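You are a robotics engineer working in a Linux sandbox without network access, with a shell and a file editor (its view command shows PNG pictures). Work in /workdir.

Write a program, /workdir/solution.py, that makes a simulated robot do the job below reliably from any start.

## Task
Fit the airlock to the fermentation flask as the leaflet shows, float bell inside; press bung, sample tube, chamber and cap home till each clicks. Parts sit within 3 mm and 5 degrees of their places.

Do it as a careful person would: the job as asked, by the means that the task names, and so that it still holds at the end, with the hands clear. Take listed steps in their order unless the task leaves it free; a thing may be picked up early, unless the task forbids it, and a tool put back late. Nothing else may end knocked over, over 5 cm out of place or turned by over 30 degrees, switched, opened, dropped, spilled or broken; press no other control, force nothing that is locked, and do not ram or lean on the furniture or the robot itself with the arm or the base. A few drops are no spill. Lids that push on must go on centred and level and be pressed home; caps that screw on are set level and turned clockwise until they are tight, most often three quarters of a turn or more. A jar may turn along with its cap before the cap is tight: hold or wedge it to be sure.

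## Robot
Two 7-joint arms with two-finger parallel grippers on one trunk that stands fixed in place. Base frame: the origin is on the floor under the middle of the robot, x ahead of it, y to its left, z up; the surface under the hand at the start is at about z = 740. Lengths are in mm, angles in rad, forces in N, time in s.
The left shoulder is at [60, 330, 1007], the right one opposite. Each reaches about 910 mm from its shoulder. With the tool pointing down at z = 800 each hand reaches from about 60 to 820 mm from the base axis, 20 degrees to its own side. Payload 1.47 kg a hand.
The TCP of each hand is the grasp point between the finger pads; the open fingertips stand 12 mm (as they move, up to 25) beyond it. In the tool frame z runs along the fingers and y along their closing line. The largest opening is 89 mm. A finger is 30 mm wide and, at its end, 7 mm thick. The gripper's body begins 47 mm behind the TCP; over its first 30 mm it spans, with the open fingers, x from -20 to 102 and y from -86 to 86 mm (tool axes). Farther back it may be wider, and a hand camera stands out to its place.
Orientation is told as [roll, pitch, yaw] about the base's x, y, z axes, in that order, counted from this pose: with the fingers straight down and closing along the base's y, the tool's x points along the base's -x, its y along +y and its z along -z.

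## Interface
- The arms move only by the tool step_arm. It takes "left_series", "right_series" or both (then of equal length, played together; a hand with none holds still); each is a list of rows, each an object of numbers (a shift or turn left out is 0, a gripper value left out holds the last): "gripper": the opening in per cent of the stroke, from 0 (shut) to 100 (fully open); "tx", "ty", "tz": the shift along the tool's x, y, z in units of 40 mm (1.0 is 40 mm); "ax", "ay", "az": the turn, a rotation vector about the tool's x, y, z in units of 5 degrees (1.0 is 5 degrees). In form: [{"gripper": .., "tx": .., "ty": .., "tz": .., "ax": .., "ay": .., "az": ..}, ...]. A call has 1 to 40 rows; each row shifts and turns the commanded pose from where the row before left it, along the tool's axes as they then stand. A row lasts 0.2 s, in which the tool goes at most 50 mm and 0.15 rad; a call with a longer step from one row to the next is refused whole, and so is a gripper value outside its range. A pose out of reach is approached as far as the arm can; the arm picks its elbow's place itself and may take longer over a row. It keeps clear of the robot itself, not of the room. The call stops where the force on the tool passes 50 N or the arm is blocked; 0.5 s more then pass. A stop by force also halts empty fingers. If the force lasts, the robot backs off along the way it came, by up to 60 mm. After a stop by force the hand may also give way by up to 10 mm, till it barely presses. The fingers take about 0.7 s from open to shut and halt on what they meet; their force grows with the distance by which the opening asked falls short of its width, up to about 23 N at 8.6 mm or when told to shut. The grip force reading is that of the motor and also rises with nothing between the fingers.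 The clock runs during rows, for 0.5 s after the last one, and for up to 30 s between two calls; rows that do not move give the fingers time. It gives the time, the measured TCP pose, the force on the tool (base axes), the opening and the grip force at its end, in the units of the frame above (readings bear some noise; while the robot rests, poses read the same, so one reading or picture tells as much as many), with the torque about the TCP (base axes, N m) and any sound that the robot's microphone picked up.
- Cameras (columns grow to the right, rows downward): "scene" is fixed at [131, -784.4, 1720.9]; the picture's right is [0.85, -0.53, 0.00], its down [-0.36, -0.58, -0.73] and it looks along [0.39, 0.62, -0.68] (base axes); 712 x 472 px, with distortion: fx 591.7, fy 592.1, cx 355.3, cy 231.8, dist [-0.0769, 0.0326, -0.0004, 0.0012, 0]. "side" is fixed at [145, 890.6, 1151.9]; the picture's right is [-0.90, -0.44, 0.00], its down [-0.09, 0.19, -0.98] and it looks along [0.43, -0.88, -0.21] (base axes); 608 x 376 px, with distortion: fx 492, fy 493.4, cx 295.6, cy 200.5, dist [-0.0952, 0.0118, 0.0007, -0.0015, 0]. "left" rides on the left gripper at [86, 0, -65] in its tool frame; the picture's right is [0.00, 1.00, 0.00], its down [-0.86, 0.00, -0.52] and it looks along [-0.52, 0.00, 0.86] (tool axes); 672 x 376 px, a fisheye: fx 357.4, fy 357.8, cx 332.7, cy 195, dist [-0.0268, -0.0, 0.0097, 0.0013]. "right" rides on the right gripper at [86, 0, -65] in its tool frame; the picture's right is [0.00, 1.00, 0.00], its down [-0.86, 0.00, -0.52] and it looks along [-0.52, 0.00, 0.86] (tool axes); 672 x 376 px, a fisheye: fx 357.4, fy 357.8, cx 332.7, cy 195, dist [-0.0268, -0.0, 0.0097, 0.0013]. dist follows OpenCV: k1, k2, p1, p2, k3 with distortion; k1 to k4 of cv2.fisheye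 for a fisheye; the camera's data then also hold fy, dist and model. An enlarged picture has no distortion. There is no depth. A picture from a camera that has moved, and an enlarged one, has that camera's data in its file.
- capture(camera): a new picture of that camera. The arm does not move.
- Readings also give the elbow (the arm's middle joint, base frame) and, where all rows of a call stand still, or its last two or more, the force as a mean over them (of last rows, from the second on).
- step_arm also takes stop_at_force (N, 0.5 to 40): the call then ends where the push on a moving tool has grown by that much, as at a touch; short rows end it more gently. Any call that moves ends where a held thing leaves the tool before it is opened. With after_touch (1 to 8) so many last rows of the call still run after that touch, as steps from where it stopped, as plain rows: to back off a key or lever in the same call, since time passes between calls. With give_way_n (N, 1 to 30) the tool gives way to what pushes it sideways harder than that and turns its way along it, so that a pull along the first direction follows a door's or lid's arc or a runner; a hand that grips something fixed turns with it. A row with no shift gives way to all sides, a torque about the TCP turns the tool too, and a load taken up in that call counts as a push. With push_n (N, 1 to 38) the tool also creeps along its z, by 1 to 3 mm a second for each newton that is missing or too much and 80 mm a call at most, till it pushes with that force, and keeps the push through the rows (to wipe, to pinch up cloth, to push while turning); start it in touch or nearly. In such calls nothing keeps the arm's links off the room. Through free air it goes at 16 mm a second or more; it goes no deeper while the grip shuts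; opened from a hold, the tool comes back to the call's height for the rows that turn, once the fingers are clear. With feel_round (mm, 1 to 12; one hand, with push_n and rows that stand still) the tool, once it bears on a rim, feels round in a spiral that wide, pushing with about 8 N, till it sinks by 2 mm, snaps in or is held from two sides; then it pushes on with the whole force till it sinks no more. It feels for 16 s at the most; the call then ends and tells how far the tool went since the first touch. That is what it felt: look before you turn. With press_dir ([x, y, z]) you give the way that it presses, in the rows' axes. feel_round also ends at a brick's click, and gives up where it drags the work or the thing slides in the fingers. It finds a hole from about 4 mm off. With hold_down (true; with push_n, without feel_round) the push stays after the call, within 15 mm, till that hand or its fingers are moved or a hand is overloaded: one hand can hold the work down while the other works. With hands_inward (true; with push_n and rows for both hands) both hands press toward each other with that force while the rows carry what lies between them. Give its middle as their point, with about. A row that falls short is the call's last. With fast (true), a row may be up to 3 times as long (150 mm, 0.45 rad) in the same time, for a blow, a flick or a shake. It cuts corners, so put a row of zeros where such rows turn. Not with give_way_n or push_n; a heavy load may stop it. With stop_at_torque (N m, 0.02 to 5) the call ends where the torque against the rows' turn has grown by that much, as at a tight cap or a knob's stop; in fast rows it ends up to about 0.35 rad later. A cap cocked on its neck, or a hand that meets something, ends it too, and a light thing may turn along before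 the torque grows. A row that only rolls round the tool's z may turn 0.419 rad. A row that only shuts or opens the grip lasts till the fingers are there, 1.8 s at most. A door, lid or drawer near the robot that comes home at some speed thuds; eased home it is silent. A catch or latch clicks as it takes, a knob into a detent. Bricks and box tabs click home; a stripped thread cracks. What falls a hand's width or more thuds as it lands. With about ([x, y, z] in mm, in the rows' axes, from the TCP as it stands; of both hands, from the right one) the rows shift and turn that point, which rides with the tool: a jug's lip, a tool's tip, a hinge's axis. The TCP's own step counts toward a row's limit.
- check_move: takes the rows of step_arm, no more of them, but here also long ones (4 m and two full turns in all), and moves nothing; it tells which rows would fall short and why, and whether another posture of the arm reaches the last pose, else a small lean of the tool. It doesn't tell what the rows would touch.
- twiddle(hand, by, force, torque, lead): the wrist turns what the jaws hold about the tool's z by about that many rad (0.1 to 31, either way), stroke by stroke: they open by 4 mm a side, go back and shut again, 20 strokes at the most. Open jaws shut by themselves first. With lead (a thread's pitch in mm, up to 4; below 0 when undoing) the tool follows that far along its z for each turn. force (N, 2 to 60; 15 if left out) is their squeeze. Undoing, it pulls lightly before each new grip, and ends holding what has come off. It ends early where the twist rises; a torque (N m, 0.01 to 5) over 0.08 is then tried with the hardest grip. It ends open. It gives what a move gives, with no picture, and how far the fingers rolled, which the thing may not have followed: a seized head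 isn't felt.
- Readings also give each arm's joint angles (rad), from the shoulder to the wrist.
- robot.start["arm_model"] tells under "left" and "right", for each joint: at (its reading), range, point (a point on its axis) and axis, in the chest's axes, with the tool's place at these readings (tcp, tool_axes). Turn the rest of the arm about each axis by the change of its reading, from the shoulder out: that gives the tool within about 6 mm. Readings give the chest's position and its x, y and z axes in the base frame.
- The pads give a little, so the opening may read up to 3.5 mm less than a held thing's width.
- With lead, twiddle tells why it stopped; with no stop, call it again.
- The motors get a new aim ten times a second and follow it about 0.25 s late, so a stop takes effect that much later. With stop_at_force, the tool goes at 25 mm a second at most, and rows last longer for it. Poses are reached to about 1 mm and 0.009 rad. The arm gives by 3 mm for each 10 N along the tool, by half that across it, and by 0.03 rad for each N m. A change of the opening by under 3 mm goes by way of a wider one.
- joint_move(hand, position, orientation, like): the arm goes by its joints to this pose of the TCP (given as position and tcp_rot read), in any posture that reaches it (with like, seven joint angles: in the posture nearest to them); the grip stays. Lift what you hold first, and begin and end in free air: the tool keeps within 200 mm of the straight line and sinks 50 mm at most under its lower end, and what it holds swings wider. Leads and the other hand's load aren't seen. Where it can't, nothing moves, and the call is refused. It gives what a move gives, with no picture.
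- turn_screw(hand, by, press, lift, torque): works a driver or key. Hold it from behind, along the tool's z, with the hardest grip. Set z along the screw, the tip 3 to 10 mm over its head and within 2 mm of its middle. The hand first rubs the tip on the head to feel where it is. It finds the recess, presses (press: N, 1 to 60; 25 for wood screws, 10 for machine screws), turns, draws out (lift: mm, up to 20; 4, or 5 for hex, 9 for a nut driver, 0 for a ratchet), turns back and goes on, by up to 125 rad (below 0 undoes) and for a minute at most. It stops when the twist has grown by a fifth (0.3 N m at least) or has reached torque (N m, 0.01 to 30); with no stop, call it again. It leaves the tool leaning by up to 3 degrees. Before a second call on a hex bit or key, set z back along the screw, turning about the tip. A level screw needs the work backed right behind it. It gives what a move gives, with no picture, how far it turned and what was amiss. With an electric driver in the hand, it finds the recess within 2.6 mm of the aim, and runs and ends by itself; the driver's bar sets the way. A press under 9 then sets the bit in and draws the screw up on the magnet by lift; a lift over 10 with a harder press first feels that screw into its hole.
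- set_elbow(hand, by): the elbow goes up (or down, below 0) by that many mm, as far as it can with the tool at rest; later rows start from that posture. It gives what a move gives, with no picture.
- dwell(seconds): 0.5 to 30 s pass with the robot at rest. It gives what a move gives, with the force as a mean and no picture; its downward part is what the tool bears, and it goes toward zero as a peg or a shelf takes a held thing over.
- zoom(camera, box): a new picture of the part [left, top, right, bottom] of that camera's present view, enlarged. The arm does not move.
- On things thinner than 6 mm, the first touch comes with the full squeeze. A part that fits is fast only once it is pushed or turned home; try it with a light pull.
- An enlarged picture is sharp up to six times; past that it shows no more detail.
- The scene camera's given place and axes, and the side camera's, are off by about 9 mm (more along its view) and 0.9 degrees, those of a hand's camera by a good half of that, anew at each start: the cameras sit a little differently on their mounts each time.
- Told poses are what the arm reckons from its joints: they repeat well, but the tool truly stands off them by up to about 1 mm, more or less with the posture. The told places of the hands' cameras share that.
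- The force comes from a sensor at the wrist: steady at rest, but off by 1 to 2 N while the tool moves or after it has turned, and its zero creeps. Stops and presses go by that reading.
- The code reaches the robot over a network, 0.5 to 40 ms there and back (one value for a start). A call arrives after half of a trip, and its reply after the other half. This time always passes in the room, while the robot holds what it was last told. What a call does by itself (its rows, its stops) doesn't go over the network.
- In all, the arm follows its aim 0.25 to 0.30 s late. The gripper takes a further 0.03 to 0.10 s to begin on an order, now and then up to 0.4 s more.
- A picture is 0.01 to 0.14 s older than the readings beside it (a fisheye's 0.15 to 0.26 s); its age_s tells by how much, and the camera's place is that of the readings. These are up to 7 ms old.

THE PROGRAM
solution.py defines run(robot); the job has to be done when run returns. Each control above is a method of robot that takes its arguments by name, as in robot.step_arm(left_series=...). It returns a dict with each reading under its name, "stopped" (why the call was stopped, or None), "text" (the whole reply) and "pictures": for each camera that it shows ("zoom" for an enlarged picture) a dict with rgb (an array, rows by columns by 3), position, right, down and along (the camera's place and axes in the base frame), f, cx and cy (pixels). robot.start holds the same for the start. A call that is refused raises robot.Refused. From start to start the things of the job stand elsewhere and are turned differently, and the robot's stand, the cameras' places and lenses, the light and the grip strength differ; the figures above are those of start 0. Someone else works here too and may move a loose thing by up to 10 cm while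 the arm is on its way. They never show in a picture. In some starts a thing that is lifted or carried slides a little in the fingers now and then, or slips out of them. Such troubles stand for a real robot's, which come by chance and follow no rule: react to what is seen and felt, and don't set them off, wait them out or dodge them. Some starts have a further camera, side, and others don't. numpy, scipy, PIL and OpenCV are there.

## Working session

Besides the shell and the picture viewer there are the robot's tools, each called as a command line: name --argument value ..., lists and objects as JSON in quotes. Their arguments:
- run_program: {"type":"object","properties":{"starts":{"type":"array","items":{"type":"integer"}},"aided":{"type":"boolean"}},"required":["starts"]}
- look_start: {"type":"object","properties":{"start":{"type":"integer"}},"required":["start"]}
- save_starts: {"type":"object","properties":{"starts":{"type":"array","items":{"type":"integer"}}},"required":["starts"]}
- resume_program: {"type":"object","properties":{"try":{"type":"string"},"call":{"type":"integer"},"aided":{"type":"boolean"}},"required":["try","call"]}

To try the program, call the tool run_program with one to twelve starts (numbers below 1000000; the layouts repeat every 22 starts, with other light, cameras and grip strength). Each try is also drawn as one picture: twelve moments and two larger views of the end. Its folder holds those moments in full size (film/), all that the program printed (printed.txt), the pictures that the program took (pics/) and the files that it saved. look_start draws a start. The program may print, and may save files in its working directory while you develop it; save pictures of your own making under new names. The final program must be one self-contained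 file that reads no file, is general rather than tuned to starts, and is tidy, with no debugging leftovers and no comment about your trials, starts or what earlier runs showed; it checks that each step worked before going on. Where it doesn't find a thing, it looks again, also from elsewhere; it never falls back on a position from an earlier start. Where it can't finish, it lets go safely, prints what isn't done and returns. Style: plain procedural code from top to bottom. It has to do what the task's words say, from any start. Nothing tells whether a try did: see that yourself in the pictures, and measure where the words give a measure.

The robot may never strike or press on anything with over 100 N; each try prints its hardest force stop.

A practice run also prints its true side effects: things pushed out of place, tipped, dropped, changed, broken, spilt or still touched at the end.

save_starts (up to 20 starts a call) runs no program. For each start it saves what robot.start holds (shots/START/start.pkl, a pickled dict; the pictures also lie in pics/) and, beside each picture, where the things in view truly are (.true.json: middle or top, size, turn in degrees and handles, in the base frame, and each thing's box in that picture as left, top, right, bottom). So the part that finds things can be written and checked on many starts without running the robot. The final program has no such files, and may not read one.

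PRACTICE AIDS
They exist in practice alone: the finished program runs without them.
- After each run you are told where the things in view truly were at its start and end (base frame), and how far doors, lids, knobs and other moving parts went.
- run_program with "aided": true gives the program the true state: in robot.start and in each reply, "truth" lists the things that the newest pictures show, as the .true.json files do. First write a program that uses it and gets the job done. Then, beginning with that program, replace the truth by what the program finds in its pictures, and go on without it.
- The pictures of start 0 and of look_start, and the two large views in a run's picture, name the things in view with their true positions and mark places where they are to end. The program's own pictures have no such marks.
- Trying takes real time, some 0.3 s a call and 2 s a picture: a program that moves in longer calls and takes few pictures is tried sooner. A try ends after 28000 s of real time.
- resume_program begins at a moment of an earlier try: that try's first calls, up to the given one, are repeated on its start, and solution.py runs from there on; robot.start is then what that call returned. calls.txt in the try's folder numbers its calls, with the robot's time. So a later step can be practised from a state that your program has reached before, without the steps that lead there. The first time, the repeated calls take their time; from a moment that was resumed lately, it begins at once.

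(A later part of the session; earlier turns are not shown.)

View /workdir/runs/041_start5019/film.png

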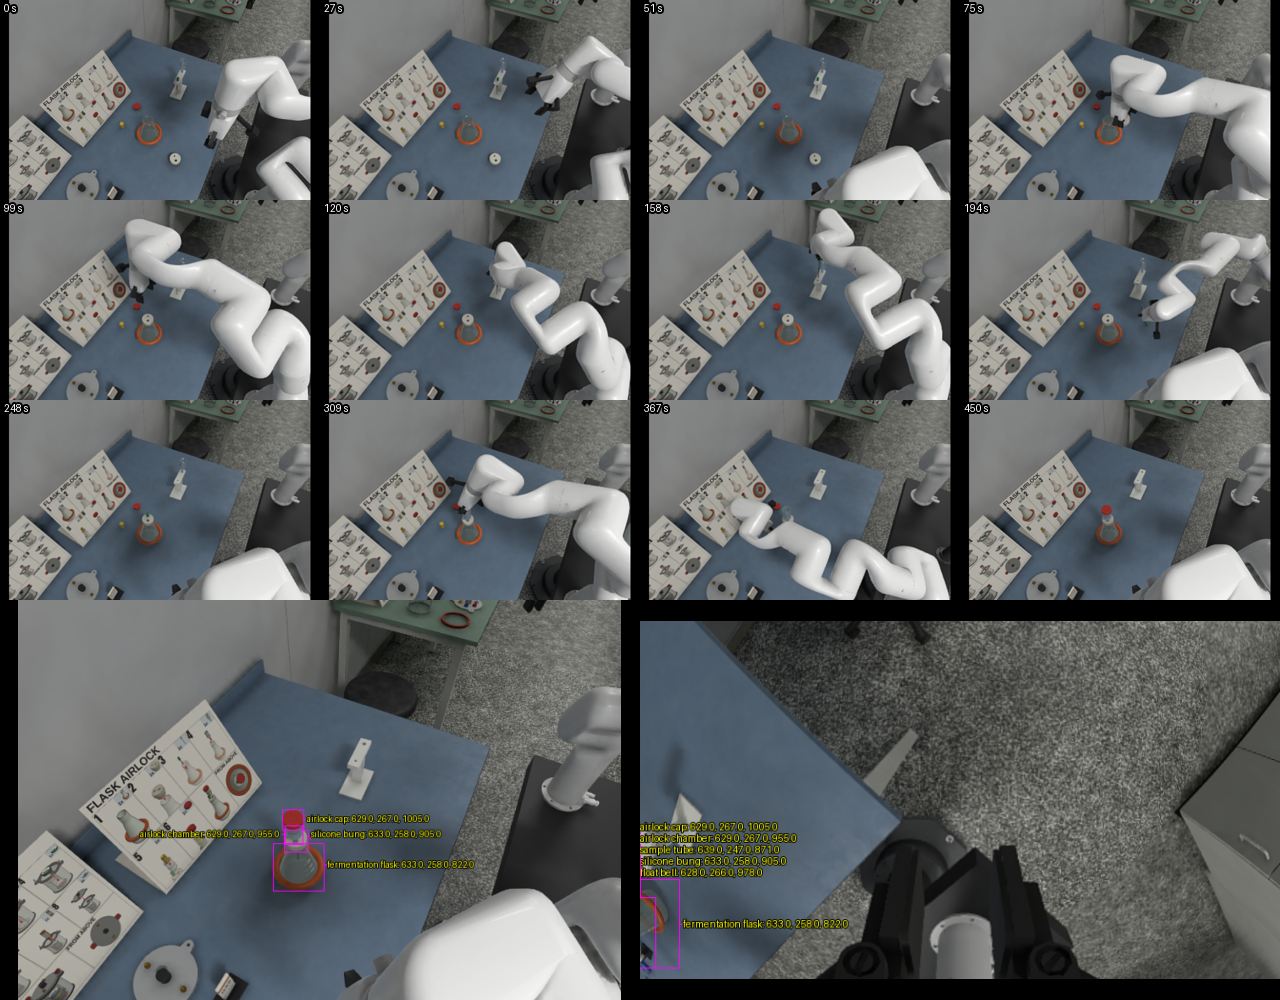

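run_program --starts '[5028,5029,5030,5031,5032,5033,5034,5035,5036,5037]'

```text
start 5028: the program ran to its end; ended at 308 s after 213 calls; force stops 0; side effects: none; picture: runs/042_start5028/film.png
truly, at the start (base frame, mm): fermentation flask middle [612.0, 85.0, 822.0], turned -60.0 degrees; float bell middle [679.0, 259.0, 757.0], turned -46.0 degrees; silicone bung middle [758.0, 269.0, 756.0], turned 73.0 degrees; sample tube middle [603.0, -94.0, 825.0], turned -67.0 degrees; airlock chamber middle [631.0, -158.0, 909.0], turned -67.0 degrees; airlock cap middle [775.0, 46.0, 746.0], turned -124.0 degrees
truly, at the end (base frame, mm): fermentation flask middle [612.0, 84.0, 822.0], turned -60.0 degrees; float bell middle [620.0, 91.0, 978.0], turned -63.0 degrees; silicone bung middle [612.0, 84.0, 905.0], turned 49.0 degrees; sample tube middle [604.0, 75.0, 871.0], turned -49.0 degrees; airlock chamber middle [619.0, 92.0, 955.0], turned -46.0 degrees; airlock cap middle [619.0, 92.0, 1005.0], turned -137.0 degrees

start 5029: the program ran to its end; ended at 297 s after 210 calls; force stops 0; side effects: none; picture: runs/042_start5029/film.png
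truly, at the start (base frame, mm): fermentation flask middle [642.0, 86.0, 822.0], turned -117.0 degrees; float bell middle [679.0, 236.0, 757.0], turned -173.0 degrees; silicone bung middle [693.0, 319.0, 756.0], turned -113.0 degrees; sample tube middle [679.0, -219.0, 825.0], turned -77.0 degrees; airlock chamber middle [695.0, -287.0, 909.0], turned -77.0 degrees; airlock cap middle [504.0, 61.0, 746.0], turned 12.0 degrees
truly, at the end (base frame, mm): fermentation flask middle [642.0, 86.0, 822.0], turned -117.0 degrees; float bell middle [644.0, 77.0, 978.0], turned -179.0 degrees; silicone bung middle [642.0, 86.0, 905.0], turned -77.0 degrees; sample tube middle [639.0, 98.0, 871.0], turned -4.0 degrees; airlock chamber middle [644.0, 76.0, 955.0], turned -49.0 degrees; airlock cap middle [644.0, 76.0, 1005.0], turned 143.0 degrees

start 5030: the program ran to its end; ended at 289 s after 219 calls; force stops 0; side effects: none; picture: runs/042_start5030/film.png
truly, at the start (base frame, mm): fermentation flask middle [537.0, 370.0, 822.0], turned 75.0 degrees; float bell middle [653.0, 281.0, 757.0], turned 62.0 degrees; silicone bung middle [521.0, 228.0, 756.0], turned -109.0 degrees; sample tube middle [636.0, 111.0, 825.0], turned -83.0 degrees; airlock chamber middle [644.0, 42.0, 909.0], turned -83.0 degrees; airlock cap middle [623.0, 210.0, 746.0], turned 34.0 degrees; gas sachet middle [575.0, 580.0, 792.0], turned -90.0 degrees; sachet stand middle [575.0, 580.0, 755.0], turned -90.0 degrees; culture dish middle [565.0, 710.0, 747.0], turned -75.0 degrees
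truly, at the end (base frame, mm): fermentation flask middle [537.0, 370.0, 822.0], turned 75.0 degrees; float bell middle [546.0, 366.0, 978.0], turned 100.0 degrees; silicone bung middle [537.0, 370.0, 905.0], turned -26.0 degrees; sample tube middle [526.0, 376.0, 871.0], turned -53.0 degrees; airlock chamber middle [546.0, 366.0, 955.0], turned -32.0 degrees; airlock cap middle [546.0, 366.0, 1005.0], turned 75.0 degrees; gas sachet middle [575.0, 580.0, 792.0], turned -90.0 degrees

start 5031: the program ran to its end; ended at 307 s after 220 calls; force stops 0; side effects: none; picture: runs/042_start5031/film.png
truly, at the start (base frame, mm): fermentation flask middle [591.0, 117.0, 822.0], turned 150.0 degrees; float bell middle [666.0, -52.0, 757.0], turned 108.0 degrees; silicone bung middle [621.0, 279.0, 756.0], turned -100.0 degrees; sample tube middle [734.0, -144.0, 825.0], turned -95.0 degrees; airlock chamber middle [727.0, -214.0, 909.0], turned -95.0 degrees; airlock cap middle [635.0, -185.0, 746.0], turned 156.0 degrees
truly, at the end (base frame, mm): fermentation flask middle [591.0, 117.0, 822.0], turned 150.0 degrees; float bell middle [594.0, 107.0, 978.0], turned 66.0 degrees; silicone bung middle [591.0, 117.0, 905.0], turned -75.0 degrees; sample tube middle [588.0, 129.0, 871.0], turned -23.0 degrees; airlock chamber middle [594.0, 107.0, 955.0], turned -57.0 degrees; airlock cap middle [594.0, 107.0, 1005.0], turned -172.0 degrees

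start 5032: the program ran to its end; ended at 301 s after 224 calls; force stops 0; side effects: none; picture: runs/042_start5032/film.png
truly, at the start (base frame, mm): fermentation flask middle [649.0, -105.0, 822.0], turned 7.0 degrees; float bell middle [538.0, 87.0, 757.0], turned 158.0 degrees; silicone bung middle [448.0, 169.0, 756.0], turned 69.0 degrees; sample tube middle [581.0, -244.0, 825.0], turned -103.0 degrees; airlock chamber middle [565.0, -312.0, 909.0], turned -103.0 degrees; airlock cap middle [529.0, -1.0, 746.0], turned -136.0 degrees; tube stand middle [573.0, -278.0, 807.0], turned -103.0 degrees
truly, at the end (base frame, mm): fermentation flask middle [650.0, -105.0, 822.0], turned 7.0 degrees; float bell middle [657.0, -98.0, 978.0], turned 120.0 degrees; silicone bung middle [650.0, -105.0, 905.0], turned 42.0 degrees; sample tube middle [640.0, -113.0, 871.0], turned -62.0 degrees; airlock chamber middle [657.0, -98.0, 955.0], turned -85.0 degrees; airlock cap middle [657.0, -98.0, 1005.0], turned -126.0 degrees; clamp nut middle [490.0, 615.0, 748.0], turned 0.0 degrees; culture dish middle [515.0, 510.0, 747.0], turned -75.0 degrees
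fitting the bell: the bell is not where it was

start 5033: the program ran to its end; ended at 283 s after 206 calls; force stops 0; side effects: none; picture: runs/042_start5033/film.png
truly, at the start (base frame, mm): fermentation flask middle [718.0, 212.0, 822.0], turned 176.0 degrees; float bell middle [574.0, 5.0, 757.0], turned 97.0 degrees; silicone bung middle [478.0, 88.0, 756.0], turned 81.0 degrees; sample tube middle [601.0, -156.0, 825.0], turned -75.0 degrees; airlock chamber middle [620.0, -223.0, 909.0], turned -75.0 degrees; airlock cap middle [404.0, 38.0, 746.0], turned -163.0 degrees; tube stand middle [611.0, -190.0, 807.0], turned -75.0 degrees
truly, at the end (base frame, mm): fermentation flask middle [718.0, 212.0, 822.0], turned 176.0 degrees; float bell middle [715.0, 222.0, 978.0], turned 116.0 degrees; silicone bung middle [718.0, 212.0, 905.0], turned 105.0 degrees; sample tube middle [722.0, 200.0, 871.0], turned -28.0 degrees; airlock chamber middle [716.0, 222.0, 955.0], turned -46.0 degrees; airlock cap middle [716.0, 222.0, 1005.0], turned -94.0 degrees; gas sachet middle [525.0, 480.0, 792.0], turned -90.0 degrees; culture dish middle [515.0, 610.0, 747.0], turned -75.0 degrees; clamp nut middle [490.0, 715.0, 748.0], turned 0.0 degrees

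start 5034: the program ran to its end; ended at 313 s after 226 calls; force stops 0; side effects: none; picture: runs/042_start5034/film.png
truly, at the start (base frame, mm): fermentation flask middle [595.0, -6.0, 822.0], turned 82.0 degrees; float bell middle [658.0, 185.0, 757.0], turned -1.0 degrees; silicone bung middle [552.0, 186.0, 756.0], turned 79.0 degrees; sample tube middle [570.0, -276.0, 825.0], turned -97.0 degrees; airlock chamber middle [562.0, -345.0, 909.0], turned -97.0 degrees; airlock cap middle [381.0, -127.0, 746.0], turned -178.0 degrees; tube stand middle [566.0, -311.0, 807.0], turned -97.0 degrees
truly, at the end (base frame, mm): fermentation flask middle [595.0, -7.0, 822.0], turned 82.0 degrees; float bell middle [601.0, 1.0, 978.0], turned 19.0 degrees; silicone bung middle [595.0, -7.0, 905.0], turned 49.0 degrees; sample tube middle [587.0, -16.0, 871.0], turned -7.0 degrees; airlock chamber middle [602.0, 1.0, 955.0], turned -62.0 degrees; airlock cap middle [602.0, 1.0, 1005.0], turned 166.0 degrees; clamp nut middle [490.0, 615.0, 748.0], turned 0.0 degrees; culture dish middle [515.0, 510.0, 747.0], turned -75.0 degrees

start 5035: the program ran to its end; ended at 304 s after 220 calls; force stops 0; side effects: none; picture: runs/042_start5035/film.png
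truly, at the start (base frame, mm): fermentation flask middle [566.0, -95.0, 822.0], turned 160.0 degrees; float bell middle [432.0, -114.0, 757.0], turned -89.0 degrees; silicone bung middle [749.0, 134.0, 756.0], turned -49.0 degrees; sample tube middle [719.0, -201.0, 825.0], turned -101.0 degrees; airlock chamber middle [706.0, -270.0, 909.0], turned -101.0 degrees; airlock cap middle [432.0, -236.0, 746.0], turned -76.0 degrees; tube stand middle [713.0, -235.0, 807.0], turned -101.0 degrees; gas sachet middle [525.0, 380.0, 792.0], turned -90.0 degrees
truly, at the end (base frame, mm): fermentation flask middle [566.0, -95.0, 822.0], turned 161.0 degrees; float bell middle [565.0, -106.0, 978.0], turned -118.0 degrees; silicone bung middle [566.0, -95.0, 905.0], turned -80.0 degrees; sample tube middle [563.0, -83.0, 871.0], turned -4.0 degrees; airlock chamber middle [567.0, -105.0, 955.0], turned -66.0 degrees; airlock cap middle [567.0, -105.0, 1005.0], turned -61.0 degrees; clamp nut middle [490.0, 615.0, 748.0], turned 0.0 degrees; culture dish middle [515.0, 510.0, 747.0], turned -75.0 degrees

start 5036: the program ran to its end; ended at 494 s after 301 calls; force stops 0; side effects: none; picture: runs/042_start5036/film.png
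truly, at the start (base frame, mm): fermentation flask middle [653.0, 1.0, 822.0], turned -130.0 degrees; float bell middle [521.0, -25.0, 757.0], turned -164.0 degrees; silicone bung middle [706.0, 258.0, 756.0], turned 143.0 degrees; sample tube middle [717.0, -155.0, 825.0], turned -115.0 degrees; airlock chamber middle [687.0, -218.0, 909.0], turned -115.0 degrees; airlock cap middle [356.0, 34.0, 746.0], turned 121.0 degrees; gas sachet middle [525.0, 430.0, 792.0], turned -90.0 degrees; sachet stand middle [525.0, 430.0, 755.0], turned -90.0 degrees
truly, at the end (base frame, mm): fermentation flask middle [653.0, 1.0, 822.0], turned -129.0 degrees; float bell middle [657.0, -9.0, 978.0], turned 155.0 degrees; silicone bung middle [653.0, 1.0, 905.0], turned -68.0 degrees; sample tube middle [649.0, 13.0, 871.0], turned -48.0 degrees; airlock chamber middle [657.0, -8.0, 955.0], turned -90.0 degrees; airlock cap middle [657.0, -8.0, 1005.0], turned -56.0 degrees; gas sachet middle [525.0, 430.0, 792.0], turned -90.0 degrees; clamp nut middle [490.0, 665.0, 748.0], turned 0.0 degrees; culture dish middle [515.0, 560.0, 747.0], turned -75.0 degrees
fitting the bung: the bung is not where it was
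fitting the cap: stopped in row 11 (right hand): the held thing left the tool; the commanded pose is now the measured one
fitting the cap: the arm does not reach its aim

start 5037: the program ran to its end; ended at 298 s after 213 calls; force stops 0; side effects: none; picture: runs/042_start5037/film.png
truly, at the start (base frame, mm): fermentation flask middle [698.0, 54.0, 822.0], turned -91.0 degrees; float bell middle [593.0, -65.0, 757.0], turned 179.0 degrees; silicone bung middle [616.0, 166.0, 756.0], turned 170.0 degrees; sample tube middle [584.0, -216.0, 825.0], turned -89.0 degrees; airlock chamber middle [585.0, -286.0, 909.0], turned -89.0 degrees; airlock cap middle [465.0, -54.0, 746.0], turned -52.0 degrees; gas sachet middle [625.0, 380.0, 792.0], turned -90.0 degrees
truly, at the end (base frame, mm): fermentation flask middle [698.0, 54.0, 822.0], turned -91.0 degrees; float bell middle [689.0, 55.0, 978.0], turned -164.0 degrees; silicone bung middle [698.0, 54.0, 905.0], turned 170.0 degrees; sample tube middle [710.0, 52.0, 871.0], turned -63.0 degrees; airlock chamber middle [688.0, 56.0, 955.0], turned -56.0 degrees; airlock cap middle [688.0, 56.0, 1005.0], turned -34.0 degrees
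```

View /workdir/runs/042_start5036/film.png

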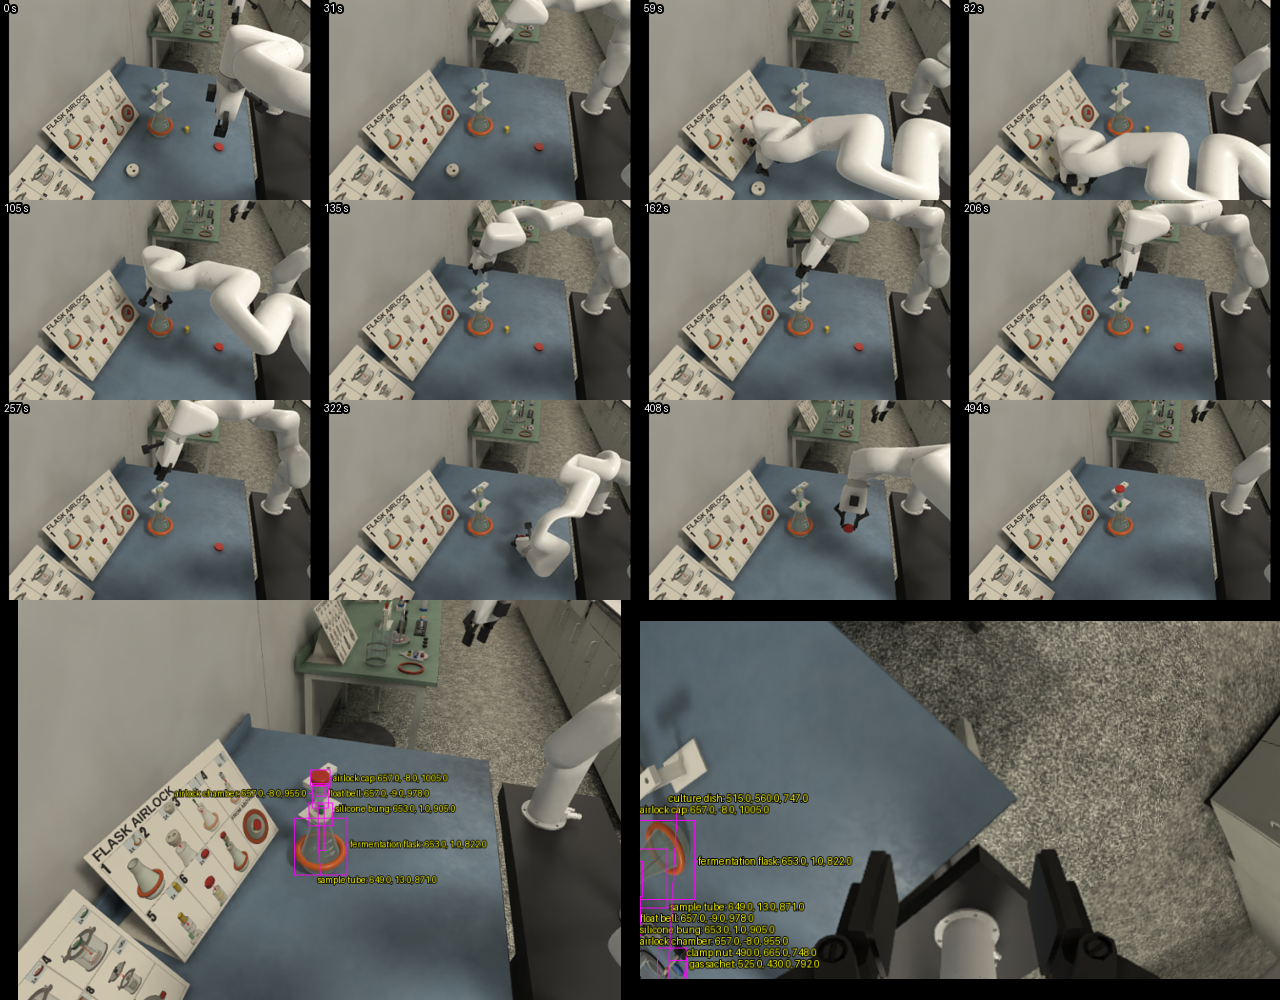

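```bash
cd /workdir && cmp solution.py runs/042_start5036/solution.py && cmp solution.py runs/041_start5016/solution.py && echo same; grep -c "development" solution.py; echo "slips: $(cat runs/04[12]_*/printed.txt | grep -c 'left the tool') in $(grep -l 'left the tool' runs/04[12]_*/printed.txt | wc -l) tries; not where it was: $(grep -l 'not where' runs/04[12]_*/printed.txt | wc -l) tries; not done: $(cat runs/04[12]_*/printed.txt | grep -c 'Not done')"
```

```text
same
0
slips: 5 in 4 tries; not where it was: 7 tries; not done: 0
```

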